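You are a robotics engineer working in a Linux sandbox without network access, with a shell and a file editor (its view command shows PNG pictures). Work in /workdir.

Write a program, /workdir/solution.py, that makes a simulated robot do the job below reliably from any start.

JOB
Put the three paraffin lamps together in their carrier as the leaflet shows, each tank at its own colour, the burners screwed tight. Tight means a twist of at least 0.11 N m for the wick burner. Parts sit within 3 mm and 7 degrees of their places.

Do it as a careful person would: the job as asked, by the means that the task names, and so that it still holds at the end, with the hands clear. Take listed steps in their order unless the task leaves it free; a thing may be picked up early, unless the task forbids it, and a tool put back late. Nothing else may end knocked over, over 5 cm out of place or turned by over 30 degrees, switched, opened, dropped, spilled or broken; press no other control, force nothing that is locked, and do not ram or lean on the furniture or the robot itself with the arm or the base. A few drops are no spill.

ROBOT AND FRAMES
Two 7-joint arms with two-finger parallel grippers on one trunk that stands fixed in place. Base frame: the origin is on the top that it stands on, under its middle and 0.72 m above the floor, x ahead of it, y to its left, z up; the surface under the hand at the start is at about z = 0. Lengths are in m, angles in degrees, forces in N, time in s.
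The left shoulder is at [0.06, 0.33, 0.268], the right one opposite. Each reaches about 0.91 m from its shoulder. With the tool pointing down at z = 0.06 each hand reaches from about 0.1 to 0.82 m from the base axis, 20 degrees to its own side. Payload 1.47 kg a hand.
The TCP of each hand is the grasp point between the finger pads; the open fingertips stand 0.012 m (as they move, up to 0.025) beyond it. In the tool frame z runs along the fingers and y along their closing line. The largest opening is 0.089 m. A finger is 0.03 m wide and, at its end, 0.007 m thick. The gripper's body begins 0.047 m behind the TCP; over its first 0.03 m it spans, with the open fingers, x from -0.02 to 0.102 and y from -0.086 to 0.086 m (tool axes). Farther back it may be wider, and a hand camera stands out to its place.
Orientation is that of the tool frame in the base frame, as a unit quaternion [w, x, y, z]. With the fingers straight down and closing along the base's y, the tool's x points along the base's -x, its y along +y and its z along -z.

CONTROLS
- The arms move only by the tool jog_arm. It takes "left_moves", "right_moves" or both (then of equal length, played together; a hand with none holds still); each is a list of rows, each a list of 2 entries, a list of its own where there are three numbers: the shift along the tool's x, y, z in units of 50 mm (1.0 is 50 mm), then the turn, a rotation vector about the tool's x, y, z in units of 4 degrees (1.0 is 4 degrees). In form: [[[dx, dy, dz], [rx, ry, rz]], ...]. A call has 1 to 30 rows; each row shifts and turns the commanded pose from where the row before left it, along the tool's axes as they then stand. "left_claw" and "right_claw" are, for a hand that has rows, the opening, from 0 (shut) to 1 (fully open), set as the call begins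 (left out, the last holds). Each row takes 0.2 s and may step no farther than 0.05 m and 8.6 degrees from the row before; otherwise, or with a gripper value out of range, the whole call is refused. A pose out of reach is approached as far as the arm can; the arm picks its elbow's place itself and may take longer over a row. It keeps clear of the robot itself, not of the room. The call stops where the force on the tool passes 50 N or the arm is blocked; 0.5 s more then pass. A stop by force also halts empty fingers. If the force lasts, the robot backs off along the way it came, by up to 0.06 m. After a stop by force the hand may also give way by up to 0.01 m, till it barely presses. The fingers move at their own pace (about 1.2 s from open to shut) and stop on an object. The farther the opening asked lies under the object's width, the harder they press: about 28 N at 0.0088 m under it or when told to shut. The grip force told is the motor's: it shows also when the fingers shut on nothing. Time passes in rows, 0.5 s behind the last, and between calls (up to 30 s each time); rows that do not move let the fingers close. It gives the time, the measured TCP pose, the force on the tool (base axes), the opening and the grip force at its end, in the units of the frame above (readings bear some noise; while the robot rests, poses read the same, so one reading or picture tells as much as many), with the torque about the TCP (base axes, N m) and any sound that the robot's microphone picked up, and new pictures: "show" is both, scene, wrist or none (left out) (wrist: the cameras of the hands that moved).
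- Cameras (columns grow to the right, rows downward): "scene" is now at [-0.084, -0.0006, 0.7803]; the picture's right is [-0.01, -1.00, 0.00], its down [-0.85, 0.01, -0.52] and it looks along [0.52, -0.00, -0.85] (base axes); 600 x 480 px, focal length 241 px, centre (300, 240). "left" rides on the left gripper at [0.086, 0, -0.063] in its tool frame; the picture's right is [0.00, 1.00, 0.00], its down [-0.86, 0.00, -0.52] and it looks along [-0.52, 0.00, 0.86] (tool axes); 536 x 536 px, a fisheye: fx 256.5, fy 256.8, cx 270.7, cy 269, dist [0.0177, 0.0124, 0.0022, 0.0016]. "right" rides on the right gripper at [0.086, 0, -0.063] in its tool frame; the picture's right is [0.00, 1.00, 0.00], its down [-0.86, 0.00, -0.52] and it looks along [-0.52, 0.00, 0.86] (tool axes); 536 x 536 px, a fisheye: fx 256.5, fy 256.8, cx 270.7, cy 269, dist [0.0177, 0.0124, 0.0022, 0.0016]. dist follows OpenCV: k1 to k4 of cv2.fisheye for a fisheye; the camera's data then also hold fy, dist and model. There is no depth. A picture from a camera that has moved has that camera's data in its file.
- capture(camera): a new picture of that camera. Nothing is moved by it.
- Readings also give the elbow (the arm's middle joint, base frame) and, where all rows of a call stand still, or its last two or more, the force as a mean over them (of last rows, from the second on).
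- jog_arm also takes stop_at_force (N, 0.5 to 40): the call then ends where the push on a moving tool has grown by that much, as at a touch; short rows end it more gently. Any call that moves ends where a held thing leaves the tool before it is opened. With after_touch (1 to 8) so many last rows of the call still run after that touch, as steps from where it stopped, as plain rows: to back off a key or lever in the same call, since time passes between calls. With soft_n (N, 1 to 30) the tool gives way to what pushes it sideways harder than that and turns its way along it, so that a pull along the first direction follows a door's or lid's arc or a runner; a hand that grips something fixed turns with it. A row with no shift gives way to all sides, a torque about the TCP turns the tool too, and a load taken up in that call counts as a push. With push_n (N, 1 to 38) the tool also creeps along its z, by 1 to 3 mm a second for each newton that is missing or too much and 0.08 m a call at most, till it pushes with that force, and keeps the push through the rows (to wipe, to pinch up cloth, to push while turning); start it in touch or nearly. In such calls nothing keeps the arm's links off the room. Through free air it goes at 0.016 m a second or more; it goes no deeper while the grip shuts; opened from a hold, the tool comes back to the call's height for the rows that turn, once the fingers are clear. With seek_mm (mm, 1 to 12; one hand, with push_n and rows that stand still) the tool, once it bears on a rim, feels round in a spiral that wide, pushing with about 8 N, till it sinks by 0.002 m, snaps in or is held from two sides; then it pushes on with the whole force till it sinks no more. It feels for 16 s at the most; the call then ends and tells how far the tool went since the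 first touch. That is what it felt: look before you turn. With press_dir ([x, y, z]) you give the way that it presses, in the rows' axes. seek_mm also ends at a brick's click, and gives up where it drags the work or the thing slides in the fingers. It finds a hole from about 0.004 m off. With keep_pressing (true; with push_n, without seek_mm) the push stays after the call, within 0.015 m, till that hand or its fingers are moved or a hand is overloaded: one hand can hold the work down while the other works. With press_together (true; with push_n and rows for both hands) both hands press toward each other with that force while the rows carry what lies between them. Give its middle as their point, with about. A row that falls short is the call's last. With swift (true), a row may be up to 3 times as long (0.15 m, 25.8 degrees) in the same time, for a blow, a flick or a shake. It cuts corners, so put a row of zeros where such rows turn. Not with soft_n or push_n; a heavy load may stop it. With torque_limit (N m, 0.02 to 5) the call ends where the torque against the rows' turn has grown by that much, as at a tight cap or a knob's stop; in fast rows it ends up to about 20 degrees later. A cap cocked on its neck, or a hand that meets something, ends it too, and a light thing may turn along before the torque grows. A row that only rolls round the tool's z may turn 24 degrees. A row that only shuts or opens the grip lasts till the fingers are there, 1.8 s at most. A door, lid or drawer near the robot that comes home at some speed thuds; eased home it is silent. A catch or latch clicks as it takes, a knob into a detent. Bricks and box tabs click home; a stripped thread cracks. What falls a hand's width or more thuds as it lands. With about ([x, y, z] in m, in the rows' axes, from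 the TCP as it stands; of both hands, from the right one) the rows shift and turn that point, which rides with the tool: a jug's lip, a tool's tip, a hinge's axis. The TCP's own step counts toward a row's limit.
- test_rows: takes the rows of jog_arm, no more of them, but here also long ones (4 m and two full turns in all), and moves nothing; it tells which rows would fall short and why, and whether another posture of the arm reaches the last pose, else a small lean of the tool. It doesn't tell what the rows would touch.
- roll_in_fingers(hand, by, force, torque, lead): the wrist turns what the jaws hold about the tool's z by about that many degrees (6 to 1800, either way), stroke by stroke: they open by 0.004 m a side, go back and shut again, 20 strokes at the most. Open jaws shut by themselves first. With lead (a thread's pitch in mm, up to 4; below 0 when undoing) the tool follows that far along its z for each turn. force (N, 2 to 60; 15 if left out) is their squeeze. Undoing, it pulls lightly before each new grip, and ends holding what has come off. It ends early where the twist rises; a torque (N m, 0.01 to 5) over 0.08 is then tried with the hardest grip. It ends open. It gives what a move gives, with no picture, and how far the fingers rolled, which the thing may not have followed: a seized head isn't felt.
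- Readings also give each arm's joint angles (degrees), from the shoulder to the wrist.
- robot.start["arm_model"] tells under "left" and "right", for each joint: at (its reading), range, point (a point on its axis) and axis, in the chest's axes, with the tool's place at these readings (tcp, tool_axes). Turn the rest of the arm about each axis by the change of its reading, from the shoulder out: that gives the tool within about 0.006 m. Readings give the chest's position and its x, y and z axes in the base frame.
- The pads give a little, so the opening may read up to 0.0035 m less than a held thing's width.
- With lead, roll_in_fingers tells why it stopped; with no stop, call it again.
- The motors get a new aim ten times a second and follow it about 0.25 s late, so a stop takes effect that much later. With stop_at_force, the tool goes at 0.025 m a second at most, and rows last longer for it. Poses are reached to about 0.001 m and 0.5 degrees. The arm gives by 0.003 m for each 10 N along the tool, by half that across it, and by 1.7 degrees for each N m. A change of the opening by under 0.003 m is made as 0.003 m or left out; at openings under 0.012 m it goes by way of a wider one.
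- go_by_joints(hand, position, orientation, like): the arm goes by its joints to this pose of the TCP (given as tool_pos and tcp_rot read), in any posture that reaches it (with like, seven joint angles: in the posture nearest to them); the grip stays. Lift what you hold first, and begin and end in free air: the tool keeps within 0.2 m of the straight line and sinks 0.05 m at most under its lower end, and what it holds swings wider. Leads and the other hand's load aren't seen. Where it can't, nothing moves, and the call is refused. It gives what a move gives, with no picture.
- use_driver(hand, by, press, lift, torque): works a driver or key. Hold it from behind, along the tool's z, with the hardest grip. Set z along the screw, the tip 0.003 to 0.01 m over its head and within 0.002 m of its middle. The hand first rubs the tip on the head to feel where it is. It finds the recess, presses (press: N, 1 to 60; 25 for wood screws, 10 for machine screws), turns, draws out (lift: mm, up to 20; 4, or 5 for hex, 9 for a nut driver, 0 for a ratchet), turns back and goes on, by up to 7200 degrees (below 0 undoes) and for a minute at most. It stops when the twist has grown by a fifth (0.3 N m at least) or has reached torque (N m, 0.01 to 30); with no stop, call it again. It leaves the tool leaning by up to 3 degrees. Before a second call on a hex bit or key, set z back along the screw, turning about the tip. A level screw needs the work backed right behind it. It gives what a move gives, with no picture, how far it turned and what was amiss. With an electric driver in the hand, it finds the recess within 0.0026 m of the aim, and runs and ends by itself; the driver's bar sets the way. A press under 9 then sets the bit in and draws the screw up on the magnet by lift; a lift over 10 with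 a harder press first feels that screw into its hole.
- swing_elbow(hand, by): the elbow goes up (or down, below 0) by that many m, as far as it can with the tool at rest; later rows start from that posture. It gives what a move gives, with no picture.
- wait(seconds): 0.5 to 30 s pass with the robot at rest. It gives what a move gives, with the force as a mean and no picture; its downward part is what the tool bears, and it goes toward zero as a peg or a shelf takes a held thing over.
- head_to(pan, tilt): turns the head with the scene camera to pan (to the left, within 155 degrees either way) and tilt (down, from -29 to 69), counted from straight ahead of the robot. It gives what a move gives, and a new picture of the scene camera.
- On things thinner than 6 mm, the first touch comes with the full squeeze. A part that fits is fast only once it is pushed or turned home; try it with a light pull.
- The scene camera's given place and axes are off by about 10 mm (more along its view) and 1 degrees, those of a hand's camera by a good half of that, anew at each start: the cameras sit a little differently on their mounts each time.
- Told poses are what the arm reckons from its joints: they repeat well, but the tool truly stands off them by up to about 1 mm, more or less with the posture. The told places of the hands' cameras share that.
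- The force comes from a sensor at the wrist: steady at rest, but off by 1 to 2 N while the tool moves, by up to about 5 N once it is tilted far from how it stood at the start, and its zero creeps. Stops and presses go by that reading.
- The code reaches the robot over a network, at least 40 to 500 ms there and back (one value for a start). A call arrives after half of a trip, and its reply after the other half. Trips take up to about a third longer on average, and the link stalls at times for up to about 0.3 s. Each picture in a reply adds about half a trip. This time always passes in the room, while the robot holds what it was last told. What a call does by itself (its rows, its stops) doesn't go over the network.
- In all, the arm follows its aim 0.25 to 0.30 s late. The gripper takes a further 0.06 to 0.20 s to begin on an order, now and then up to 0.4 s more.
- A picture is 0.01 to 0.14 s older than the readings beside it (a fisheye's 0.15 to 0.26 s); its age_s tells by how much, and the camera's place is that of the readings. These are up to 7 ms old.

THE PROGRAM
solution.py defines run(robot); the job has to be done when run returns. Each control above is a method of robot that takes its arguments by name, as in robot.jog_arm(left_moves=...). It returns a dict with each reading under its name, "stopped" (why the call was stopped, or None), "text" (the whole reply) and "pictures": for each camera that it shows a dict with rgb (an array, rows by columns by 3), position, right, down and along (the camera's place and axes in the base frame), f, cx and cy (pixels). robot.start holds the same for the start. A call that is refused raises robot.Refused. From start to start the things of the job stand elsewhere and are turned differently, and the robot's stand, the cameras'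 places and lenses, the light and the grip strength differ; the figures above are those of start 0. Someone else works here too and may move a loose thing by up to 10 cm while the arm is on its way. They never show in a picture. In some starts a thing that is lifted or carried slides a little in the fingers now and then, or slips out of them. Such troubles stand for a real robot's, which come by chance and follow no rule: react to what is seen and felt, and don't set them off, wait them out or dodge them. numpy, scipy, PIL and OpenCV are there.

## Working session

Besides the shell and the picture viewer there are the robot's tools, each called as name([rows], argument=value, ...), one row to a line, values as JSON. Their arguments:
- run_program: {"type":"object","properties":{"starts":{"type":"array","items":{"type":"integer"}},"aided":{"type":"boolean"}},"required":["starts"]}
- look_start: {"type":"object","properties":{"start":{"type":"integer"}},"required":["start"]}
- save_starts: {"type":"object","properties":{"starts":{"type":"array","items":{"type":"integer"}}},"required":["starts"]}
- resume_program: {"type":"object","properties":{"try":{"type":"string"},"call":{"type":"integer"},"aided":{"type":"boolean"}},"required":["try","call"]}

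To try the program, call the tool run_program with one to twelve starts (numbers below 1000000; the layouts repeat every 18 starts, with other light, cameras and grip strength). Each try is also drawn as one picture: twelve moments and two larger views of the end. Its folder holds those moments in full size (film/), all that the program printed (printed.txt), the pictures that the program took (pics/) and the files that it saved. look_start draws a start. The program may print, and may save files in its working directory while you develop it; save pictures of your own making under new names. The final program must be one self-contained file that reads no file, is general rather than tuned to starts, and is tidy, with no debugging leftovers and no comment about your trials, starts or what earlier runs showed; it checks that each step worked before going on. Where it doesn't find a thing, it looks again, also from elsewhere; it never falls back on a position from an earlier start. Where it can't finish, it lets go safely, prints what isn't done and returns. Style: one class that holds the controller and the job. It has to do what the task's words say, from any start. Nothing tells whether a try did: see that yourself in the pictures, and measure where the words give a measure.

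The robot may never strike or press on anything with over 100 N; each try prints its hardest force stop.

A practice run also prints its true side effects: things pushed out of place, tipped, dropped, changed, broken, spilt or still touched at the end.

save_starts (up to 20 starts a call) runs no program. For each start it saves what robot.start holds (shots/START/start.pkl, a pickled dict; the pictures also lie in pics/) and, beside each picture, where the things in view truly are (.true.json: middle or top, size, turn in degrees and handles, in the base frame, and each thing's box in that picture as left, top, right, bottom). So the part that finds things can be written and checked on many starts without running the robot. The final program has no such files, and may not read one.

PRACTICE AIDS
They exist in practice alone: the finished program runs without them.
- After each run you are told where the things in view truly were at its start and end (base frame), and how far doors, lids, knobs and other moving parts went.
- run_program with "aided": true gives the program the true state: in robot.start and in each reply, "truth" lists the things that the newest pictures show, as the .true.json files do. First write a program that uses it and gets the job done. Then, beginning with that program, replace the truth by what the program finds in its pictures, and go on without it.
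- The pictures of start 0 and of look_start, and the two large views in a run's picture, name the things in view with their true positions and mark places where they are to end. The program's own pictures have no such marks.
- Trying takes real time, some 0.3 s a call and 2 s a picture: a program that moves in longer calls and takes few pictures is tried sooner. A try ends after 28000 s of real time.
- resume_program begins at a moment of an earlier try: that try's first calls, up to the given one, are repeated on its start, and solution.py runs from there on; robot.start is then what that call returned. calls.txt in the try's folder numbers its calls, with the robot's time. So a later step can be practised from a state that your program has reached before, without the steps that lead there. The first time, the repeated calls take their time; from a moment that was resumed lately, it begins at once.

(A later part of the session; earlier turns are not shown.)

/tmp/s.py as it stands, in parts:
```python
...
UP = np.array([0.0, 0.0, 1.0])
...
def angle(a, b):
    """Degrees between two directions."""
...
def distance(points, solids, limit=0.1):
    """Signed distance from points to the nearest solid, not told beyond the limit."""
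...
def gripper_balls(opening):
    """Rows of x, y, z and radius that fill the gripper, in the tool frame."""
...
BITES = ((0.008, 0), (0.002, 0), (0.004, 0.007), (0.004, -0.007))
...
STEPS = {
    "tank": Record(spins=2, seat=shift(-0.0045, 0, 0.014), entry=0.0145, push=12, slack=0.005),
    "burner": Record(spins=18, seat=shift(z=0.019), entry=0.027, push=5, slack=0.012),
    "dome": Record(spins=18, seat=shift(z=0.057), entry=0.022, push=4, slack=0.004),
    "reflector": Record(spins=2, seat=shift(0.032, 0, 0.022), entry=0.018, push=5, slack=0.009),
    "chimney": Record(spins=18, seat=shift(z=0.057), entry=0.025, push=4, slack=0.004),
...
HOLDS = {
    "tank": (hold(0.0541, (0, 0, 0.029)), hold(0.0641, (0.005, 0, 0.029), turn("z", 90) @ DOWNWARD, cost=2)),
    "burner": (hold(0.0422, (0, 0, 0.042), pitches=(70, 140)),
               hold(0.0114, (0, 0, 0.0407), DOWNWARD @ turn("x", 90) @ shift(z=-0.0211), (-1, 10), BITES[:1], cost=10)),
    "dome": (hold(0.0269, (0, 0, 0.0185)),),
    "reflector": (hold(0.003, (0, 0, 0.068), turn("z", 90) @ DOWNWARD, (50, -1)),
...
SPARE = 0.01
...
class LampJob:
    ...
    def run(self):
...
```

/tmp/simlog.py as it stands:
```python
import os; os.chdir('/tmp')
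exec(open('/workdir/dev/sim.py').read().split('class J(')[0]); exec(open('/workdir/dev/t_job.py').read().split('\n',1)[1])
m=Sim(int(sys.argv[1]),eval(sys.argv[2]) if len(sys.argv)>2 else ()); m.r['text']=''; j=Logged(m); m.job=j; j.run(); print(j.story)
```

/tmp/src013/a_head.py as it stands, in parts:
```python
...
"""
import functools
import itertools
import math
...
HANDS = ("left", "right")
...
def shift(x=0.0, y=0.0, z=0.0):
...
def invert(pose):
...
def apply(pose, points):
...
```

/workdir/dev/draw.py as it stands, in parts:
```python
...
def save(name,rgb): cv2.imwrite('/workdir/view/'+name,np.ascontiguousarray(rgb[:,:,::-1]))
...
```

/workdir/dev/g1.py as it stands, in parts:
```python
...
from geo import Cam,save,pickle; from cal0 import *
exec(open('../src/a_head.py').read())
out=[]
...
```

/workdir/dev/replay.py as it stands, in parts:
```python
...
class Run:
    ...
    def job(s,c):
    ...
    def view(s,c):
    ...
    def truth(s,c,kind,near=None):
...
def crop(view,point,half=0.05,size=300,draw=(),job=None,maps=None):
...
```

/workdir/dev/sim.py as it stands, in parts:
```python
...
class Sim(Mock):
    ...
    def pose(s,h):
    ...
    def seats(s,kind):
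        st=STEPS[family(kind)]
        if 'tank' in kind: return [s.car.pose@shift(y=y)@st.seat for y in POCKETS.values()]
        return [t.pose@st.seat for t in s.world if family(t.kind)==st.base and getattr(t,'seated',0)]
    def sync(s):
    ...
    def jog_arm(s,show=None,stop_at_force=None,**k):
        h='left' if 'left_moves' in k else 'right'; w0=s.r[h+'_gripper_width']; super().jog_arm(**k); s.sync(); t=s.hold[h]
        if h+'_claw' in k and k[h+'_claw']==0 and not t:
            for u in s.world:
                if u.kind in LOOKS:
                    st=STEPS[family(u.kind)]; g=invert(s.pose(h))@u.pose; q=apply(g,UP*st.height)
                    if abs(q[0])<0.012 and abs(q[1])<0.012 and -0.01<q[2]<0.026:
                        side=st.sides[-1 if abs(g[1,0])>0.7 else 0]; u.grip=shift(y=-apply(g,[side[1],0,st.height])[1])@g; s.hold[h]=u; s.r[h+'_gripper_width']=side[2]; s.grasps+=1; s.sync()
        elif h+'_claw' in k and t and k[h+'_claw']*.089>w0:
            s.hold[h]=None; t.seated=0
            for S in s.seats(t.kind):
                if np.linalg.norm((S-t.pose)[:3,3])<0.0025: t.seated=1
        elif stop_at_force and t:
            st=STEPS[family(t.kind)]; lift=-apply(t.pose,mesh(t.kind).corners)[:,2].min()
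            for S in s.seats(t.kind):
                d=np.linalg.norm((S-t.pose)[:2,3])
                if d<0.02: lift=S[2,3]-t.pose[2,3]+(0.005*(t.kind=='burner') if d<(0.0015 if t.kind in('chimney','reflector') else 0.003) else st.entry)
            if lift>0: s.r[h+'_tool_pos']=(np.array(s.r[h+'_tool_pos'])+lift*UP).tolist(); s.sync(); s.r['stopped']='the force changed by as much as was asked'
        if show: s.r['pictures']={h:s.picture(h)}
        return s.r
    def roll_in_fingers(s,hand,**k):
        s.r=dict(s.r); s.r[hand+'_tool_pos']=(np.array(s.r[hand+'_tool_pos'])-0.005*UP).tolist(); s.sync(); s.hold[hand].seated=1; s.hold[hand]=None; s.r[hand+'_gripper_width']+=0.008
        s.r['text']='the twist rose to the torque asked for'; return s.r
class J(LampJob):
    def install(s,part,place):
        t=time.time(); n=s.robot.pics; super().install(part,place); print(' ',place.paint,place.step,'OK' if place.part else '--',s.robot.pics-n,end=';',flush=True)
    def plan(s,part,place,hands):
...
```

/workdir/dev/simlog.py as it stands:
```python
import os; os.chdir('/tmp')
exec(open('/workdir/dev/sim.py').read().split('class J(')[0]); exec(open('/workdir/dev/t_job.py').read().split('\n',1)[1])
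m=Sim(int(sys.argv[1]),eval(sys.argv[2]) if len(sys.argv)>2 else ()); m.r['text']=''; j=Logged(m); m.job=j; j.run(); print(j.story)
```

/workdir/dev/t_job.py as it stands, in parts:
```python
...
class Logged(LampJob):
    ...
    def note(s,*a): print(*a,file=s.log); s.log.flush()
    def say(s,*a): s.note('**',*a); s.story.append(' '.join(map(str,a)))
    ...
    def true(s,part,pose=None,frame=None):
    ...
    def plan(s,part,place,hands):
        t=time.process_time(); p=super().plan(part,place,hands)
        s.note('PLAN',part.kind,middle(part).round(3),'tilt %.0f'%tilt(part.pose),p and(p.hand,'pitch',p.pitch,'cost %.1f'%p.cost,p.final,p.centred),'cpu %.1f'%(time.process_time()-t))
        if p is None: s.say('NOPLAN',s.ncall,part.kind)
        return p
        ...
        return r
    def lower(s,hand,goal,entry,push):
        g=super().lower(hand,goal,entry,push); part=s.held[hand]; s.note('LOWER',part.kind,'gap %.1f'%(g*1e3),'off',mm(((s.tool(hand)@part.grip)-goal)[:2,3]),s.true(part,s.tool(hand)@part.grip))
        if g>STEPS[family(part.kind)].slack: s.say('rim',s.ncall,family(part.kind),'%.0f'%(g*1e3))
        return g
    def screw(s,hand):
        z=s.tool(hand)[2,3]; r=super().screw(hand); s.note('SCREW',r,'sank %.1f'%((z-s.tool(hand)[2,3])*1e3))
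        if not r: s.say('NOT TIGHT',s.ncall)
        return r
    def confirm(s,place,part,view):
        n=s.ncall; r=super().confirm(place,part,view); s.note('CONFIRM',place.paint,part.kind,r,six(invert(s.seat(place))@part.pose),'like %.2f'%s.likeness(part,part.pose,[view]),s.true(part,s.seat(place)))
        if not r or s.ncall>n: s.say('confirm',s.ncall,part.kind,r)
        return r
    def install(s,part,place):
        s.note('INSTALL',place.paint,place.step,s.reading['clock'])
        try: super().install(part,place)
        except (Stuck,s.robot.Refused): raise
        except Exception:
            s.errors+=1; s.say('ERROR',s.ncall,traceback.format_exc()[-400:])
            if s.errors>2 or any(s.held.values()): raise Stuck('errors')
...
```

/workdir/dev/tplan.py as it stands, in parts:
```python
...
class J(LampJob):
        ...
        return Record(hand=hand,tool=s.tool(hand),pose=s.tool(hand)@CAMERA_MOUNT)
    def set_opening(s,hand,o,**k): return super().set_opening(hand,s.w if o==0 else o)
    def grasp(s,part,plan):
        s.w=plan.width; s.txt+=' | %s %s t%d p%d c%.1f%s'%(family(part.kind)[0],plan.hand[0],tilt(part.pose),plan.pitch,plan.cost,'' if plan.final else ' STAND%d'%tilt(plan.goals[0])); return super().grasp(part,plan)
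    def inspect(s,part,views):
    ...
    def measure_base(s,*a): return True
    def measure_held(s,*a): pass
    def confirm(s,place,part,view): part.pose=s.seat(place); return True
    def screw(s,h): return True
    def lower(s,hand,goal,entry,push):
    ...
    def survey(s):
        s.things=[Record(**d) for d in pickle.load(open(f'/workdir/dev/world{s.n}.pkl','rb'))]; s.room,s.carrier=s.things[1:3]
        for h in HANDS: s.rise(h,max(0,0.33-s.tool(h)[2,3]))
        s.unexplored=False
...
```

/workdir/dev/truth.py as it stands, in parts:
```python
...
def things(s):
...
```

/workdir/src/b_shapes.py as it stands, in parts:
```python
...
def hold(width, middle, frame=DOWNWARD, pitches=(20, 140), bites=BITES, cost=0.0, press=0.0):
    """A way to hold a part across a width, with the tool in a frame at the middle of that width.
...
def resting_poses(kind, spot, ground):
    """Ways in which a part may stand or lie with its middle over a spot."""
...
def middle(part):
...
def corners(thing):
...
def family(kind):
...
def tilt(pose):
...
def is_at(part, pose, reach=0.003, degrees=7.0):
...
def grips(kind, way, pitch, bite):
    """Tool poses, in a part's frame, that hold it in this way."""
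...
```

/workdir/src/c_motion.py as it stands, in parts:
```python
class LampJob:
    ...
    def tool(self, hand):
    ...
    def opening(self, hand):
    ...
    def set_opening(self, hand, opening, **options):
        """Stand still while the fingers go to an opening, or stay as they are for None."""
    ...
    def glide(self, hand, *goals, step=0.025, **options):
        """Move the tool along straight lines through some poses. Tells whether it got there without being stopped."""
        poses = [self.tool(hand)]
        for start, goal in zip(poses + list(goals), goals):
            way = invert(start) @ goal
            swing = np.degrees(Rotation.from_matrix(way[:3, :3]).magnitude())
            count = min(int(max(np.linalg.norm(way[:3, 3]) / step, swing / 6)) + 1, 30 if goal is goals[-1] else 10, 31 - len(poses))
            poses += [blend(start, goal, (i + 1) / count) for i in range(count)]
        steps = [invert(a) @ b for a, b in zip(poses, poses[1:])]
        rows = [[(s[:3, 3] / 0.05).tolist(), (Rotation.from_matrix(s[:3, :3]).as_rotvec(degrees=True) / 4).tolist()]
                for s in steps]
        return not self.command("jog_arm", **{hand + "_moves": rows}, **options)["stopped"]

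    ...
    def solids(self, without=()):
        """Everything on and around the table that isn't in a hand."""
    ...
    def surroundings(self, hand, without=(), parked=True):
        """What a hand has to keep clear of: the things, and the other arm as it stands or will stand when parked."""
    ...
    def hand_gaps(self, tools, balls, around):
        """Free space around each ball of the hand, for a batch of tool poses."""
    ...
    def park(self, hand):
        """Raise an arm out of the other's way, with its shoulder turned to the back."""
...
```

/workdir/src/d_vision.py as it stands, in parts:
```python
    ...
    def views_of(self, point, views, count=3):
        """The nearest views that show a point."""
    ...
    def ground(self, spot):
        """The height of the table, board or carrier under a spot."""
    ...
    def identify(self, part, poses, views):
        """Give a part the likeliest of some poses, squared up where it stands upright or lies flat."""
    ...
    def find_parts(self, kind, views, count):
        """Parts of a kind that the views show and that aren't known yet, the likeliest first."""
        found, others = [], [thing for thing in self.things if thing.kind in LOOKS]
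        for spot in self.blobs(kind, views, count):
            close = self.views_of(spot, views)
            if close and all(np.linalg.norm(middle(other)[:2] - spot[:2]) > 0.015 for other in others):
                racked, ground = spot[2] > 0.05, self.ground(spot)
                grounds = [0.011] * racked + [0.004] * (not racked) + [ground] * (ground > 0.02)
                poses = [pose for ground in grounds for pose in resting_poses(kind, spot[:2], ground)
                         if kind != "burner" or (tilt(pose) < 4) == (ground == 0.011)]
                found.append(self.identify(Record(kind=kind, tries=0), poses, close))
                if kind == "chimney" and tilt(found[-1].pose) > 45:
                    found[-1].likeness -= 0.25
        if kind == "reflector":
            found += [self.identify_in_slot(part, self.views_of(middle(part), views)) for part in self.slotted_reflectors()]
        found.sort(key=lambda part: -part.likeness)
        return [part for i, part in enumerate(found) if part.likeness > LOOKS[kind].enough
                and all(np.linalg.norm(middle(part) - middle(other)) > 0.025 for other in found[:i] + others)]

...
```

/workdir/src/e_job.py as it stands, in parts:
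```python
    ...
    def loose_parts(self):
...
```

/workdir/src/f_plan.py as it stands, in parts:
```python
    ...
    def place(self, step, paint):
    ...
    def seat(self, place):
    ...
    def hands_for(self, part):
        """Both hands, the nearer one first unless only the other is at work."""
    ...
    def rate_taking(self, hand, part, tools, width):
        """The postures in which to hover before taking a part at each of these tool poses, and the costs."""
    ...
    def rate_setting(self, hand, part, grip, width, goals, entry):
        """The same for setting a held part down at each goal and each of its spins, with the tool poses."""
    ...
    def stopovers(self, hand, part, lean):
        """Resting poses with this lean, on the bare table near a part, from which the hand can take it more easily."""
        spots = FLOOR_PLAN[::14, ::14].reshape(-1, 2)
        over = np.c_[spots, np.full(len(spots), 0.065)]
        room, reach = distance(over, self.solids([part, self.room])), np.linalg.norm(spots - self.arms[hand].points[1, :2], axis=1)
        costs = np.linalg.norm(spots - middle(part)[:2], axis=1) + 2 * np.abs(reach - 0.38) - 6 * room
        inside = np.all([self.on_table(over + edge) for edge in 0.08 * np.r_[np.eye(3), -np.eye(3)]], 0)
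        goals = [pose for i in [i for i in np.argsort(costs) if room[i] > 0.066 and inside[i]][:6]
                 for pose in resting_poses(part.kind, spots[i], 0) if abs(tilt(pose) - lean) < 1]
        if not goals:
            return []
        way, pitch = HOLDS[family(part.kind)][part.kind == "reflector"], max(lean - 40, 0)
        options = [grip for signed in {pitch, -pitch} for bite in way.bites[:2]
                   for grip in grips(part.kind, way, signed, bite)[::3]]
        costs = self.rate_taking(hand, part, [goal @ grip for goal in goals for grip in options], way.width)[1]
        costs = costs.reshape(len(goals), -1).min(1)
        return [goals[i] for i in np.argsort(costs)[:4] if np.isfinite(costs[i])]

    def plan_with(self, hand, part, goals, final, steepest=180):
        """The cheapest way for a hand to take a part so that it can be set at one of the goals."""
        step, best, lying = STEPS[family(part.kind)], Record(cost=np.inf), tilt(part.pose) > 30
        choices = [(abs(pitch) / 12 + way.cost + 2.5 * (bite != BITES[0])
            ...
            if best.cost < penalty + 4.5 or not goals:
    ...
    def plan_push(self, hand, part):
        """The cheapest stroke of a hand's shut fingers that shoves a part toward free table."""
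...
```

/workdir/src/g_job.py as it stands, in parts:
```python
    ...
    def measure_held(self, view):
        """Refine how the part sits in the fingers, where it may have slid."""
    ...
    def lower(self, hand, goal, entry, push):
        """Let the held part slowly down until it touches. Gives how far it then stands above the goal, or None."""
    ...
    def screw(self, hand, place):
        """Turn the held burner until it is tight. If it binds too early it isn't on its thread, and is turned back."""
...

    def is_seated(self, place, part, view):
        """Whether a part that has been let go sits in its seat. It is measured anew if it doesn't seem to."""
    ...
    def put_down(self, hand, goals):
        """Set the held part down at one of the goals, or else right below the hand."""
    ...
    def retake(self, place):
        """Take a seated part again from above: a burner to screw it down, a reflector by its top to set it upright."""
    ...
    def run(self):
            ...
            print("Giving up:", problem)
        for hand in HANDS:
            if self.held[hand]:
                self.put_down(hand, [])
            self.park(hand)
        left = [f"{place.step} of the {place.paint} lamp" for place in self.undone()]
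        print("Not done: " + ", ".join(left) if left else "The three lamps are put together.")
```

```bash
cd /workdir; python3 - <<'EOF'
import re
p='src/c_motion.py'; s=open(p).read()
s=s.replace("""            count = min(int(max(np.linalg.norm(way[:3, 3]) / step, swing / 6)) + 1, 30 if goal is goals[-1] else 10, 31 - len(poses))
""","""            most = 31 - len(poses) if goal is goals[-1] else 10
            count = min(int(max(np.linalg.norm(way[:3, 3]) / step, swing / 6)) + 1, most)
""")
open(p,'w').write(s)
p='src/g_job.py'; s=open(p).read()
s=s.replace("""        for hand in HANDS:
            if self.held[hand]:
                self.put_down(hand, [])
            self.park(hand)
""","""        for hand in HANDS:
            with contextlib.suppress(self.robot.Refused):
                if self.held[hand]:
                    self.put_down(hand, [])
                self.park(hand)
""")
open(p,'w').write(s)
p='src/a_head.py'; s=open(p).read()
s=s.replace("import functools\n","import contextlib\nimport functools\n")
open(p,'w').write(s)

p='dev/t_job.py'; s=open(p).read()
s=s.replace("p.final,p.centred)","p.final,'w%.0f'%(p.way.width*1e3))")
s=s.replace("""    def lower(s,hand,goal,entry,push):
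        g=super().lower(hand,goal,entry,push); part=s.held[hand]; s.note('LOWER',part.kind,'gap %.1f'%(g*1e3),""","""    def lower(s,hand,goal,entry,push):
        g0=super().lower(hand,goal,entry,push); g=-0.099 if g0 is None else g0; part=s.held[hand]; s.note('LOWER',part.kind,'gap %.1f'%(g*1e3),""")
s=s.replace("""        if g>STEPS[family(part.kind)].slack: s.say('rim',s.ncall,family(part.kind),'%.0f'%(g*1e3))
        return g
""","""        if g>STEPS[family(part.kind)].slack or g0 is None: s.say('rim',s.ncall,family(part.kind),'%.0f'%(g*1e3))
        return g0
""")
s=s.replace("""    def screw(s,hand):
        z=s.tool(hand)[2,3]; r=super().screw(hand); s.note('SCREW',r,""","""    def screw(s,hand,place):
        z=s.tool(hand)[2,3]; r=super().screw(hand,place); s.note('SCREW',r,place.turned,""")
s=s.replace("def confirm(s,place,part,view):\n        n=s.ncall; r=super().confirm(place,part,view)","def is_seated(s,place,part,view):\n        n=s.ncall; r=super().is_seated(place,part,view)")
s=s.replace("""    def install(s,part,place):
        s.note('INSTALL',place.paint,place.step,s.reading['clock'])
""","""    def retake(s,place): s.say('RETAKE',s.ncall,place.paint,place.step); super().retake(place)
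    def take_off(s,place): s.note('TAKEOFF',place.paint,bool(place.part)); super().take_off(place)
    def push_aside(s,part): s.say('PUSH',s.ncall,part.kind); super().push_aside(part)
    def is_tipped(s,seat,view):
        r=super().is_tipped(seat,view); s.note('TIPPED',r,s.true(Record(kind='reflector',pose=seat)))
        if r: s.say('tipped',s.ncall)
        return r
    def identify_in_slot(s,part,views):
        r=super().identify_in_slot(part,views); s.note('SLOT','%.2f'%part.likeness,s.true(part)); return r
    def has_lost(s,hand):
        k=s.held[hand].kind
        if s.opening(hand)<0.5*s.held[hand].width: s.say('LOST',s.ncall,k)
        return super().has_lost(hand)
    def install(s,part,place):
        s.note('INSTALL',place and place.paint,part.kind,s.reading['clock'])
""")
open(p,'w').write(s)

p='dev/sim.py'; s=open(p).read()
s=s.replace("if family(t.kind)==st.base and getattr(t,'seated',0)]","if family(t.kind)=='tank' and getattr(t,'seated',0)]")
old=s[s.index("                    st=STEPS[family(u.kind)]; g=invert(s.pose(h))@u.pose"):s.index("        elif h+'_claw' in k and t and")]
new="""                    g=invert(s.pose(h))@u.pose; ways=HOLDS[family(u.kind)]
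                    f=family(u.kind); way=ways[{'tank':int(abs(g[1,0])>0.7),'burner':int(abs(g[1,2])>0.7),'reflector':int(abs(g[1,0])<0.7)}.get(f,0)]
                    q=apply(g,np.array(way.middle,float)); big=0.022*(f=='reflector' or way.width==0.0114)
                    if abs(q[0])<0.014+big*0.3 and abs(q[1])<0.012 and -0.01<q[2]<0.027+big and w0>way.width and not s.hold[h]:
                        u.grip=shift(y=-q[1])@g; s.hold[h]=u; s.r[h+'_gripper_width']=way.width; s.grasps+=1; s.sync()
        elif h+'_claw' in k and t and k[h+'_claw']==0: s.r[h+'_gripper_width']=w0
"""
s=s.replace(old,new)
s=s.replace("s.r['text']='the twist rose to the torque asked for'; return s.r","s.r['text']='the twist rose to the torque asked for'; s.r['fingers rolled']=1080; return s.r")
s=s.replace("print(' ',place.paint,place.step,'OK' if place.part else '--',","print(' ',place and place.paint,part.kind,'OK' if place and place.part else '--',")
open(p,'w').write(s)

p='dev/tplan.py'; s=open(p).read()
s=s.replace("s.w=plan.width;","s.w=plan.way.width;").replace("def confirm(","def is_seated(").replace("def screw(s,h)","def screw(s,h,p)")
s=s.replace("s.room,s.carrier=s.things[1:3]","s.room,s.carrier=s.things[1:3]; s.rail=s.things[5]")
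s=s.replace("    def measure_held(s,*a): pass\n","    def measure_held(s,*a): pass\n    def is_tipped(s,*a): return False\n")
s=s.replace("return super().set_opening(hand,s.w if o==0 else o)","return super().set_opening(hand,s.w if o==0 else o)")
open(p,'w').write(s)
p='dev/mock.py'; s=open(p).read()
s=s.replace("s.n=0\n","s.n=0; s.r['stopped']=None\n")
open(p,'w').write(s)
EOF
tail -18 dev/sim.py | cut -c1-260; cat dev/draw.py | head -12 | cut -c1-200
export OMP_NUM_THREADS=1 OPENBLAS_NUM_THREADS=1
(timeout 560 python3 dev/tplan.py 19 20 21 23 24 26 > /tmp/tp1.txt 2>&1 &  timeout 560 python3 dev/tplan.py 27 28 30 31 33 35 > /tmp/tp2.txt 2>&1; wait); cat /tmp/tp1.txt /tmp/tp2.txt
```

```text
    def install(s,part,place):
        t=time.time(); n=s.robot.pics; super().install(part,place); print(' ',place and place.paint,part.kind,'OK' if place and place.part else '--',s.robot.pics-n,end=';',flush=True)
    def plan(s,part,place,hands):
        r=super().plan(part,place,hands)
        if r is None:
            print(' NOPLAN',part.kind,middle(part).round(3),round(tilt(part.pose)),round(heading(part.pose[:3,2])),hands,end='')
            pickle.dump(([vars(t) for t in s.things],s.reading,[i for i,t in enumerate(s.things) if t is part][0],s.seat(place)),open(f'/tmp/noplan{sys.argv[1]}.pkl','wb'))
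        return r
    def travel(s,h,g):
        r=super().travel(h,g)
        if not r: print(' NOROUTE',h,np.degrees(s.joints(h)).round(),np.degrees(g).round(),end='')
        return r
    def search(s,*a): print(' SEARCH',s.missing(),end=''); super().search(*a); print(' ->',s.missing())
    def survey(s):
        super().survey(); print(' survey',s.missing(),[round(np.abs(s.correction[h]-s.robot.err[h]).max()*1e3,1) for h in HANDS])
if __name__=='__main__':
    m=Sim(int(sys.argv[1]),eval(sys.argv[2]) if len(sys.argv)>2 else ()); save('a.png',m.last); j=J(m); m.job=j; t0=time.time(); j.run()
    print('seated',sum(getattr(t,'seated',0) for t in m.world),'calls',m.n,'pics',m.pics,'cpu',round(time.time()-t0))
import pickle,glob,json,sys,os
import numpy as np, cv2
np.set_printoptions(precision=4,suppress=True,linewidth=200)
def src(*names):
    return ''.join(open(f).read() for f in sorted(glob.glob('/workdir/src/[a-z]_*.py')) if not names or os.path.basename(f)[0] in names)
def save(name,rgb): cv2.imwrite('/workdir/view/'+name,np.ascontiguousarray(rgb[:,:,::-1]))
def wire(s):
    if s.round:
        a=np.linspace(0,2*np.pi,40); L=[np.c_[np.cos(a)*s.half[0],np.sin(a)*s.half[0],np.full(40,z)] for z in(-s.half[2],s.half[2])]
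    else:
        L=[];t=np.linspace(-1,1,30)
        for k in range(3):
The three lamps are put together.
19  | t l t0 p-10 c7.6 | t l t9 p0 c2.8 | t l t0 p0 c5.0 | b l t0 p0 c4.7 | b l t72 p-10 c11.0 | b l t0 p0 c2.5 | b l t64 p0 c3.5 | d r t0 p-10 c3.9 STAND0 | d r t0 p-30 c6.7 STAND0 | d r t0 p-20 c5.6 STAND0 | d r t0 p0 c4.8 | d r t0 p0 c4.4 | d r t0 p0 c4.8 | r r t0 p0 c2.8 | r r t0 p0 c2.8 | r r t0 p0 c3.7 | c r t0 p0 c2.5 | c r t0 p0 c2.6 | c r t0 p-10 c3.9 
    calls 249 travels 65 looks 71 sep 10 cpu 26
The three lamps are put together.
20  | t l t0 p0 c5.8 | t l t0 p0 c3.1 | t l t0 p0 c5.2 | b l t0 p0 c5.4 | b l t60 p-30 c12.6 | b l t0 p0 c3.0 | b l t61 p-40 c10.8 | b l t0 p0 c3.3 | d l t0 p0 c4.4 | d r t0 p0 c4.5 | d r t0 p-10 c4.8 STAND0 | d r t0 p0 c5.9 | r r t0 p20 c6.5 | r r t0 p0 c3.7 | r r t0 p0 c2.5 | c r t0 p0 c3.5 | c r t0 p0 c2.5 | c r t0 p-20 c7.8 
    calls 237 travels 59 looks 65 sep 25 cpu 28
The three lamps are put together.
21  | t l t10 p0 c5.4 | t l t13 p0 c3.5 | t l t7 p0 c6.3 | b l t0 p0 c6.5 | b l t0 p0 c3.0 | b l t62 p-60 c15.9 | b l t0 p0 c5.1 | d l t0 p0 c5.2 | d r t0 p0 c4.6 | d r t0 p0 c4.5 | r r t0 p50 c9.7 | r r t0 p0 c5.8 | r r t0 p0 c2.8 | c r t0 p0 c4.5 | c l t0 p-20 c5.3 | c r t0 p0 c3.4 
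    calls 229 travels 57 looks 61 sep 37 cpu 25
The three lamps are put together.
23  | t l t0 p0 c7.1 | t l t0 p0 c3.1 | t l t0 p0 c6.5 | b l t0 p0 c2.7 | b l t6 p-20 c9.3 | b l t0 p0 c2.9 | b l t73 p-30 c8.5 | b l t0 p0 c4.6 | d r t0 p0 c5.0 | d l t0 p0 c4.7 | d r t0 p0 c4.4 | r r t0 p50 c9.7 | r r t0 p0 c5.8 | r r t0 p0 c2.8 | c r t0 p0 c4.5 | c r t0 p0 c2.4 | c r t0 p-10 c5.5 
    calls 232 travels 59 looks 63 sep 25 cpu 22
The three lamps are put together.
24  | t r t0 p0 c6.9 | t l t9 p0 c2.8 | t l t0 p0 c5.7 | b l t0 p0 c7.0 | b l t0 p0 c2.8 | b l t64 p-20 c9.0 | b l t0 p0 c2.6 | d l t0 p0 c4.4 | d r t0 p0 c5.2 | d r t0 p-20 c5.3 STAND0 | d r t0 p0 c5.2 | r r t0 p0 c4.4 | r r t0 p0 c2.9 | r r t0 p0 c2.8 | c r t0 p0 c2.9 | c r t0 p0 c2.8 | c r t0 p-10 c4.4 
    calls 238 travels 59 looks 64 sep 39 cpu 16
The three lamps are put together.
26  | t r t0 p10 c9.2 | t l t7 p0 c3.1 | t l t0 p0 c6.1 | b l t0 p0 c2.9 | b l t63 p-30 c9.0 | b l t0 p0 c2.6 | b r t64 p-60 c11.5 | b r t0 p0 c4.1 | d r t0 p0 c4.9 | d r t0 p-20 c6.5 STAND0 | d r t0 p0 c5.8 | d r t0 p0 c4.7 | r r t0 p-10 c5.5 | r r t0 p0 c3.1 | r r t0 p0 c2.7 | c r t0 p0 c3.1 | c r t0 p0 c3.1 | c r t0 p0 c2.9 
    calls 234 travels 60 looks 65 sep 38 cpu 22
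The three lamps are put together.
27  | t l t0 p-10 c8.5 | t l t10 p0 c2.9 | t l t0 p0 c5.1 | b l t0 p0 c4.6 | b l t62 p-10 c8.6 | b l t0 p0 c2.5 | b l t74 p-20 c11.1 | b l t0 p0 c2.9 | d l t0 p0 c4.3 | d r t0 p0 c4.4 | d r t0 p-20 c8.2 STAND0 | d r t0 p0 c5.3 | r r t0 p0 c4.1 | r r t0 p0 c2.8 | r r t0 p0 c2.6 | c r t0 p0 c2.5 | c r t0 p0 c2.6 | c r t0 p0 c2.8 
    calls 229 travels 59 looks 65 sep 41 cpu 20
The three lamps are put together.
28  | t l t10 p0 c6.0 | t l t4 p0 c3.3 | t l t0 p0 c5.1 | b l t0 p0 c5.1 | b l t70 p-20 c8.8 | b l t0 p0 c2.8 | b l t59 p0 c5.1 | d l t0 p0 c4.4 | d r t0 p-10 c5.6 STAND0 | d r t0 p0 c5.0 | d r t0 p0 c4.4 | r r t0 p0 c2.9 | r r t0 p0 c3.0 | r r t0 p0 c5.0 | c r t0 p0 c3.0 | c r t0 p0 c2.4 | c r t0 p10 c5.6 
    calls 226 travels 58 looks 64 sep 37 cpu 24
The three lamps are put together.
30  | t l t0 p0 c6.8 | t l t7 p0 c3.1 | t l t0 p0 c6.5 | b l t62 p0 c3.5 | b l t63 p0 c3.9 | b l t62 p-40 c11.2 | b l t0 p0 c5.3 | d r t0 p0 c6.2 | d r t0 p0 c5.0 | d r t0 p-30 c6.8 STAND0 | d r t0 p0 c6.2 | r r t0 p50 c9.7 | r r t0 p0 c5.8 | r r t0 p0 c2.8 | c r t0 p0 c4.5 | c l t0 p-20 c5.3 | c r t0 p0 c2.6 
    calls 261 travels 62 looks 66 sep 10 cpu 26
The three lamps are put together.
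31  | t l t11 p-10 c7.3 | t l t0 p0 c3.3 | t l t0 p0 c6.5 | b l t0 p-10 c8.3 | b l t0 p0 c2.4 | b l t71 p-10 c8.0 | b l t0 p0 c2.7 | b l t74 p-40 c9.4 | b l t0 p0 c4.8 | d r t25 p0 c5.0 | d r t0 p0 c4.4 | d r t23 p-10 c5.2 STAND0 | d r t0 p0 c4.5 | r r t0 p50 c9.7 | r r t0 p0 c5.8 | r r t0 p0 c2.8 | c r t0 p0 c4.5 | c r t0 p0 c4.0 | c r t100 p70 c8.9 STAND0 | c r t0 p0 c2.5 
    calls 259 travels 64 looks 70 sep 30 cpu 33
The three lamps are put together.
33  | t l t0 p40 c10.1 STAND0 | t l t0 p0 c3.1 | t l t0 p0 c7.1 | t l t0 p0 c5.2 | b l t0 p0 c3.3 | b l t0 p0 c2.9 | b l t60 p-40 c13.1 | b l t0 p0 c2.9 | d r t0 p0 c4.7 | d r t0 p0 c5.5 | d r t0 p0 c8.0 | r r t0 p0 c3.0 | r r t0 p0 c3.0 | r r t0 p0 c3.3 | c r t0 p0 c2.6 | c r t0 p0 c2.9 | c r t0 p0 c4.9 
    calls 231 travels 58 looks 64 sep 40 cpu 18
The three lamps are put together.
35  | t l t7 p-10 c7.0 | t l t5 p0 c2.9 | t l t14 p0 c4.8 | b l t0 p0 c2.9 | b l t0 p0 c2.6 | b l t61 p0 c12.6 STAND61 | b l t61 p-10 c7.0 | b l t0 p0 c2.4 | d r t0 p0 c4.7 | d r t0 p0 c6.4 | d r t0 p-20 c5.3 STAND0 | d r t0 p0 c4.6 | r r t0 p0 c2.8 | r r t0 p0 c2.8 | r r t0 p0 c3.7 | c r t0 p0 c2.4 | c r t0 p0 c2.6 | c r t99 p80 c11.7 STAND0 | c r t0 p0 c2.9 
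    calls 246 travels 64 looks 70 sep 40 cpu 70
```

```bash
cd /workdir; export OMP_NUM_THREADS=1 OPENBLAS_NUM_THREADS=1; cat >> dev/replay.py <<'EOF'
def full(run,c):
    """A job at a call, with its rail and with the places filled from the things that sit in them."""
    j=run.job(c); j.misses=[]
    j.rail=next((t for t in j.things if t.kind=='rail'),None)
    for p in j.places: p.part=None; p.done=False
    for p in j.places:
        if p.step=='tank' or j.place('tank',p.paint).part:
            for t in j.things:
                if t.kind==p.kind and is_at(t,j.seat(p),0.005,10): p.part=t; p.done=True
    return j
EOF
cat > /tmp/a.py <<'EOF'
exec(open('/workdir/dev/replay.py').read())
import time
for name in ('013_start43','013_start38'):
    R=Run(name); c=R.snaps[-1]['call']; j=full(R,c)
    print(name,c,[(p.paint,p.step) for p in j.places if p.done])
    for part in j.loose_parts():
        if family(part.kind) in('tank','burner'):
            place=next(p for p in j.places if p.kind==part.kind and not p.done)
            if place.step=='burner' and not j.place('tank',place.paint).part: continue
            t=time.time(); p=j.plan(part,place,j.hands_for(part))
            print(part.kind,middle(part).round(3),round(tilt(part.pose)),p and (p.hand,p.pitch,round(p.cost,1),p.final,p.way.width,[round(tilt(g)) for g in p.goals]),round(time.time()-t,1))
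            t=time.time(); q=[j.plan_push(h,part) for h in HANDS]; print('   push',[round(x.cost,1) for x in q],round(time.time()-t,1))
EOF
python3 /tmp/a.py
```

```text
013_start43 132 [('red', 'tank'), ('green', 'tank'), ('blue', 'tank'), ('green', 'burner'), ('blue', 'burner')]
burner [0.515 0.137 0.022] 64 ('left', 0, np.float64(14.1), False, 0.0114, [62, 62, 62, 62]) 21.8
   push [np.float64(inf), np.float64(inf)] 0.1
013_start38 120 [('red', 'tank'), ('green', 'tank')]
burner [0.512 0.381 0.023] 61 ('left', -40, np.float64(10.6), True, 0.0422, [0]) 0.6
   push [np.float64(-7.3), np.float64(-3.2)] 0.8
burner [0.263 0.344 0.051] 4 ('left', 0, np.float64(5.6), True, 0.0422, [0]) 0.2
   push [np.float64(-1.3), np.float64(-1.5)] 2.1
burner [0.396 0.395 0.03 ] 61 ('left', -30, np.float64(13.2), True, 0.0422, [0]) 3.7
   push [np.float64(-1.3), np.float64(1.1)] 0.5
blue tank [0.361 0.24  0.031] 136 None 18.6
   push [np.float64(-2.9), np.float64(-2.5)] 0.5
```

```bash
cd /workdir; export OMP_NUM_THREADS=1 OPENBLAS_NUM_THREADS=1; cat > /tmp/a.py <<'EOF'
exec(open('/workdir/dev/replay.py').read())
import time
R=Run('013_start38'); cs=[s['call'] for s in R.snaps][-6:]; j=full(R,cs[-1])
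part=[p for p in j.loose_parts() if p.kind=='blue tank'][0]
V=[R.view(c) for c in cs]; t=R.truth(cs[-1],'blue tank'); print(t)
spot=middle(part); close=j.views_of(spot,V,3)
j.identify(part,[part.pose,*resting_poses(part.kind,spot[:2],j.ground(spot))],close); print(part.likeness,tilt(part.pose),part.pose)
save('a.png',np.hstack([crop(v,spot,0.08,330,[(part.kind,part.pose,(255,255,0))]) for v in close]))
place=j.place('tank','blue'); t=time.time(); p=j.plan(part,place,j.hands_for(part))
print(p and (p.hand,p.pitch,round(p.cost,1),p.final,p.way.width,[round(tilt(g)) for g in p.goals]),round(time.time()-t,1))
EOF
python3 /tmp/a.py
```

```text
[{'name': 'blue lamp tank', 'centre': [0.356, 0.242, 0.03], 'size': [0.054, 0.064, 0.046], 'yaw': -103.0, 'tilt': 142, 'foot_top_z': [-0.005, 0.065]}]
0.7485733193597387 142.64143984379047 [[-0.976   0.1708 -0.1351  0.3648]
 [ 0.2177  0.7763 -0.5916  0.2539]
 [ 0.0039 -0.6068 -0.7949  0.0484]
 [ 0.      0.      0.      1.    ]]
None 17.8
```

View /workdir/view/a.png

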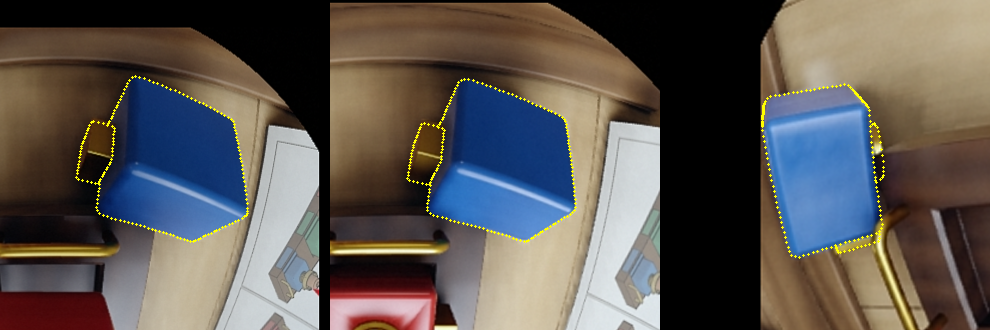

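```bash
cd /workdir; export OMP_NUM_THREADS=1 OPENBLAS_NUM_THREADS=1; cat >> /tmp/a.py <<'EOF'
way=HOLDS['tank'][1]
for h in HANDS:
    goals=j.stopovers(h,part,90); print(h,len(goals),[(g[:3,3].round(2),g[2,:2].round(1)) for g in goals])
    for pitch in(-140,-120,-100,100,120,140):
        o=grips(part.kind,way,pitch,BITES[0]); _,c=j.rate_taking(h,part,[part.pose@g for g in o],way.width)
        gaps=[j.hand_gaps(np.array([part.pose@g]),gripper_balls(way.width+SPARE),j.surroundings(h,[part])).min().round(4) for g in o]
        print(pitch,c,gaps,[round(angle((part.pose@g)[:3,2],-UP)) for g in o],[j.rate_setting(h,part,g,way.width,goals,0.0145)[1].min() if goals and np.isfinite(x) else None for g,x in zip(o,c)])
EOF
sed -i '/j.plan(part,place/d; /^print(p and/d' /tmp/a.py; python3 /tmp/a.py | tail -15
```

```text
 [ 0.      0.      0.      1.    ]]
left 4 [(array([0.17, 0.02, 0.03]), array([1., 0.])), (array([0.31, 0.55, 0.03]), array([1., 0.])), (array([0.36, 0.55, 0.03]), array([1., 0.])), (array([0.42, 0.55, 0.03]), array([1., 0.]))]
-140 [1.4997    inf] [np.float64(0.0163), np.float64(-0.043)] [3, 77] [np.float64(inf), None]
-120 [1.4652    inf] [np.float64(0.0112), np.float64(-0.0504)] [23, 97] [np.float64(inf), None]
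-100 [inf inf] [np.float64(-0.0045), np.float64(-0.096)] [43, 117] [None, None]
100 [inf inf] [np.float64(-0.1238), np.float64(-0.0262)] [117, 43] [None, None]
120 [inf inf] [np.float64(-0.1013), np.float64(-0.0048)] [97, 23] [None, None]
140 [   inf 1.8835] [np.float64(-0.069), np.float64(0.0163)] [77, 3] [None, np.float64(inf)]
right 4 [(array([0.1 , 0.16, 0.03]), array([1., 0.])), (array([ 0.18, -0.02,  0.03]), array([1., 0.])), (array([0.11, 0.09, 0.03]), array([1., 0.])), (array([0.17, 0.02, 0.03]), array([1., 0.]))]
-140 [2.0184    inf] [np.float64(0.0163), np.float64(-0.043)] [3, 77] [np.float64(inf), None]
-120 [2.9978    inf] [np.float64(0.0112), np.float64(-0.0504)] [23, 97] [np.float64(inf), None]
-100 [inf inf] [np.float64(-0.0045), np.float64(-0.096)] [43, 117] [None, None]
100 [inf inf] [np.float64(-0.1238), np.float64(-0.0262)] [117, 43] [None, None]
120 [inf inf] [np.float64(-0.1013), np.float64(-0.0048)] [97, 23] [None, None]
140 [   inf 2.4378] [np.float64(-0.069), np.float64(0.0163)] [77, 3] [None, np.float64(inf)]
```

```bash
cd /workdir; export OMP_NUM_THREADS=1 OPENBLAS_NUM_THREADS=1; python3 - <<'EOF'
p='src/f_plan.py'; s=open(p).read()
old=s[s.index("        if not goals:\n            return []\n"):s.index("    def plan_with(")]
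new='''        pitch, chosen = max(lean - 40, 0), []
        for way in HOLDS[family(part.kind)]:
            if goals and way.pitches[0] >= 0:
                options = [grip for signed in {pitch, -pitch} for bite in way.bites[:2]
                           for grip in grips(part.kind, way, signed, bite)[::3]]
                costs = self.rate_taking(hand, part, [goal @ grip for goal in goals for grip in options], way.width)[1]
                costs = costs.reshape(len(goals), -1).min(1)
                chosen += [goals[i] for i in np.argsort(costs)[:4] if np.isfinite(costs[i])]
        return chosen

'''
s=s.replace(old,new); open(p,'w').write(s)
EOF
cat > /tmp/a.py <<'EOF'
exec(open('/workdir/dev/replay.py').read())
import time
R=Run('013_start38'); cs=[s['call'] for s in R.snaps][-6:]; j=full(R,cs[-1])
part=[p for p in j.loose_parts() if p.kind=='blue tank'][0]
V=[R.view(c) for c in cs]; spot=middle(part); close=j.views_of(spot,V,3)
j.identify(part,[part.pose,*resting_poses(part.kind,spot[:2],j.ground(spot))],close)
def chain(j,part,place):
    for i in range(4):
        t=time.time(); p=j.plan(part,place,j.hands_for(part))
        print('  ',part.kind,middle(part).round(3),round(tilt(part.pose)),p and (p.hand,p.pitch,round(p.cost,1),p.final,p.way.width,[round(tilt(g)) for g in p.goals]),round(time.time()-t,1),flush=True)
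        if not p or p.final: break
        c=j.rate_setting(p.hand,part,p.grip,p.way.width,p.goals,0.03); part.pose=c[2][c[1].argmin()]@invert(p.grip)
chain(j,part,j.place('tank','blue'))
R=Run('013_start47'); c=[s['call'] for s in R.snaps if 'reflector' in [s['things'][i[0]]['kind'] for i in s['held'].values() if i]][0]; j=full(R,c)
part=[p for p in j.held.values() if p][0]; j.held={h:None for h in HANDS}; place=j.place('reflector','green')
rng=np.random.default_rng(1); print('carrier',j.carrier.pose[:3,3],'rail',j.rail.pose[:3,3])
for i in range(5):
    while 1:
        spot=j.carrier.pose[:2,3]+[rng.uniform(-0.2,0.1),rng.uniform(-0.4,-0.1)]; P=list(resting_poses('reflector',spot,0)); part.pose=P[rng.integers(len(P))]
        if distance(corners(part),j.solids([part,j.room])).min()>0.003: break
    print('flat'); chain(j,part,place)
EOF
python3 /tmp/a.py
```

```text
   blue tank [0.362 0.241 0.031] 143 ('left', -110, np.float64(16.3), False, 0.0641, [90, 90, 90, 90, 90, 90, 90, 90]) 27.5
   blue tank [0.288 0.56  0.027] 90 ('left', -40, np.float64(9.6), False, 0.0641, [0, 0, 0, 0, 0, 0, 0, 0]) 2.2
   blue tank [0.344 0.56  0.022] 0 ('left', 0, np.float64(5.6), True, 0.0641, [0]) 0.2
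carrier [ 0.3152 -0.0375  0.    ] rail [ 0.3501 -0.437  -0.    ]
flat
   reflector [ 0.176 -0.359  0.002] 90 None 5.0
flat
   reflector [ 0.163 -0.147  0.002] 90 ('right', 60, np.float64(21.0), True, 0.0522, [0]) 0.9
flat
   reflector [ 0.193 -0.186  0.002] 90 ('left', 80, np.float64(26.0), False, 0.0522, [90, 90, 90, 90]) 5.2
   reflector [ 0.176 -0.112  0.002] 90 ('right', -50, np.float64(22.7), True, 0.0522, [0]) 1.0
flat
   reflector [ 0.16  -0.192  0.002] 90 ('left', 90, np.float64(26.9), False, 0.0522, [90, 90, 90, 90]) 5.7
   reflector [ 0.176 -0.168  0.002] 90 ('right', -50, np.float64(20.4), True, 0.0522, [0]) 1.0
flat
   reflector [ 0.14  -0.181  0.002] 90 ('left', -90, np.float64(27.0), False, 0.0522, [90, 90, 90, 90]) 5.0
   reflector [ 0.176 -0.168  0.002] 90 ('right', -50, np.float64(20.4), True, 0.0522, [0]) 0.9
```

```bash
cd /workdir; export OMP_NUM_THREADS=1 OPENBLAS_NUM_THREADS=1; (timeout 570 python3 dev/sim.py 20 "{2:'lie',5:'slide',9:'move',14:'drop'}" > /tmp/s1.txt 2>&1 & mkdir -p /tmp/w2 && cd /tmp/w2 && timeout 570 python3 /workdir/dev/simlog.py 28 "{4:'drop',8:'carrier',17:'lie'}" > /tmp/s2.txt 2>&1; wait); cut -c1-900 /tmp/s1.txt /tmp/s2.txt
```

```text
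Traceback (most recent call last):
  File "/workdir/dev/sim.py", line 116, in <module>
    m=Sim(int(sys.argv[1]),eval(sys.argv[2]) if len(sys.argv)>2 else ()); save('a.png',m.last); j=J(m); m.job=j; t0=time.time(); j.run()
                                                                                                                                 ~~~~~^^
  File "<string>", line 1470, in run
  File "/workdir/dev/sim.py", line 114, in survey
    super().survey(); print(' survey',s.missing(),[round(np.abs(s.correction[h]-s.robot.err[h]).max()*1e3,1) for h in HANDS])
    ~~~~~~~~~~~~~~^^
  File "<string>", line 1031, in survey
  File "<string>", line 1041, in take_stock
  File "<string>", line 938, in find_parts
TypeError: can't multiply sequence by non-int of type 'numpy.bool'
Traceback (most recent call last):
  File "/workdir/dev/simlog.py", line 3, in <module>
    m=Sim(int(sys.argv[1]),eval(sys.argv[2]) if len(sys.argv)>2 else ()); m.r['text']=''; j=Logged(m); m.job=j; j.run(); print(j.story)
                                                                                                                ~~~~~^^
  File "<string>", line 1470, in run
  File "<string>", line 37, in survey
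  File "<string>", line 1031, in survey
  File "<string>", line 1041, in take_stock
  File "<string>", line 938, in find_parts
TypeError: can't multiply sequence by non-int of type 'numpy.bool'
```

```bash
cd /workdir; export OMP_NUM_THREADS=1 OPENBLAS_NUM_THREADS=1; python3 - <<'EOF'
p='src/d_vision.py'; s=open(p).read()
s=s.replace("""                racked, ground = spot[2] > 0.05, self.ground(spot)
                grounds = [0.011] * racked + [0.004] * (not racked) + [ground] * (ground > 0.02)
""","""                grounds = [0.011 if spot[2] > 0.05 else 0.004] + [ground for ground in [self.ground(spot)] if ground > 0.02]
""")
open(p,'w').write(s)
EOF
(timeout 570 python3 dev/sim.py 20 "{2:'lie',5:'slide',9:'move',14:'drop'}" > /tmp/s1.txt 2>&1 & mkdir -p /tmp/w2 && cd /tmp/w2 && timeout 570 python3 /workdir/dev/simlog.py 28 "{4:'drop',8:'carrier',17:'lie'}" > /tmp/s2.txt 2>&1; wait); cut -c1-900 /tmp/s1.txt /tmp/s2.txt
```

```text
 survey {} [np.float64(1.2), np.float64(1.3)]
  blue blue tank OK 4;   EVENT lie green tank
     now at [0.6073 0.4194 0.0473] 160
 NOROUTE left [  7. -18.   3. 114.   1.  84.  21.] [ 38.  -7.  10. 150.   2.  37.  46.] SEARCH {'green tank': 1} -> {}
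  green green tank -- 4; NOPLAN green tank [0.611 0.43  0.024] 161 88 ('left', 'right')  green green tank -- 6;  red red tank OK 4;   EVENT slide green tank
  green green tank OK 4;  blue burner OK 3;  green burner OK 3;  red burner OK 3;   EVENT move burner
     now at [0.2349 0.1943 0.0024] 62
Giving up: a burner can't be put in
Not done: burner of the red lamp, dome of the red lamp, dome of the green lamp, dome of the blue lamp, reflector of the red lamp, reflector of the green lamp, reflector of the blue lamp, chimney of the red lamp, chimney of the green lamp, chimney of the blue lamp
seated 5 calls 234 pics 56 cpu 132
   EVENT drop burner
     now at [0.1529 0.2714 0.0024] 62
   EVENT carrier
   EVENT lie chimney
     now at [ 0.4272 -0.1696  0.0281] 98
The three lamps are put together.
['STOPPED 110 go_by_joints the thing left the fingers', 'NOROUTE 110 left', 'LOST 111 burner', "SEARCH 112 {'burner': 1}", '-> 117 {}', 'RETAKE 133 blue burner', 'RETAKE 157 green burner', 'CARRIER MOVED 175', 'STOPPED 316 go_by_joints the thing left the fingers', 'NOROUTE 316 right', 'LOST 317 chimney', "SEARCH 318 {'chimney': 1}", '-> 323 {}', 'rim 395 chimney 25', 'rim 399 chimney 25', 'rim 403 chimney 25', 'rim 407 chimney 25', 'rim 411 chimney 24']
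```

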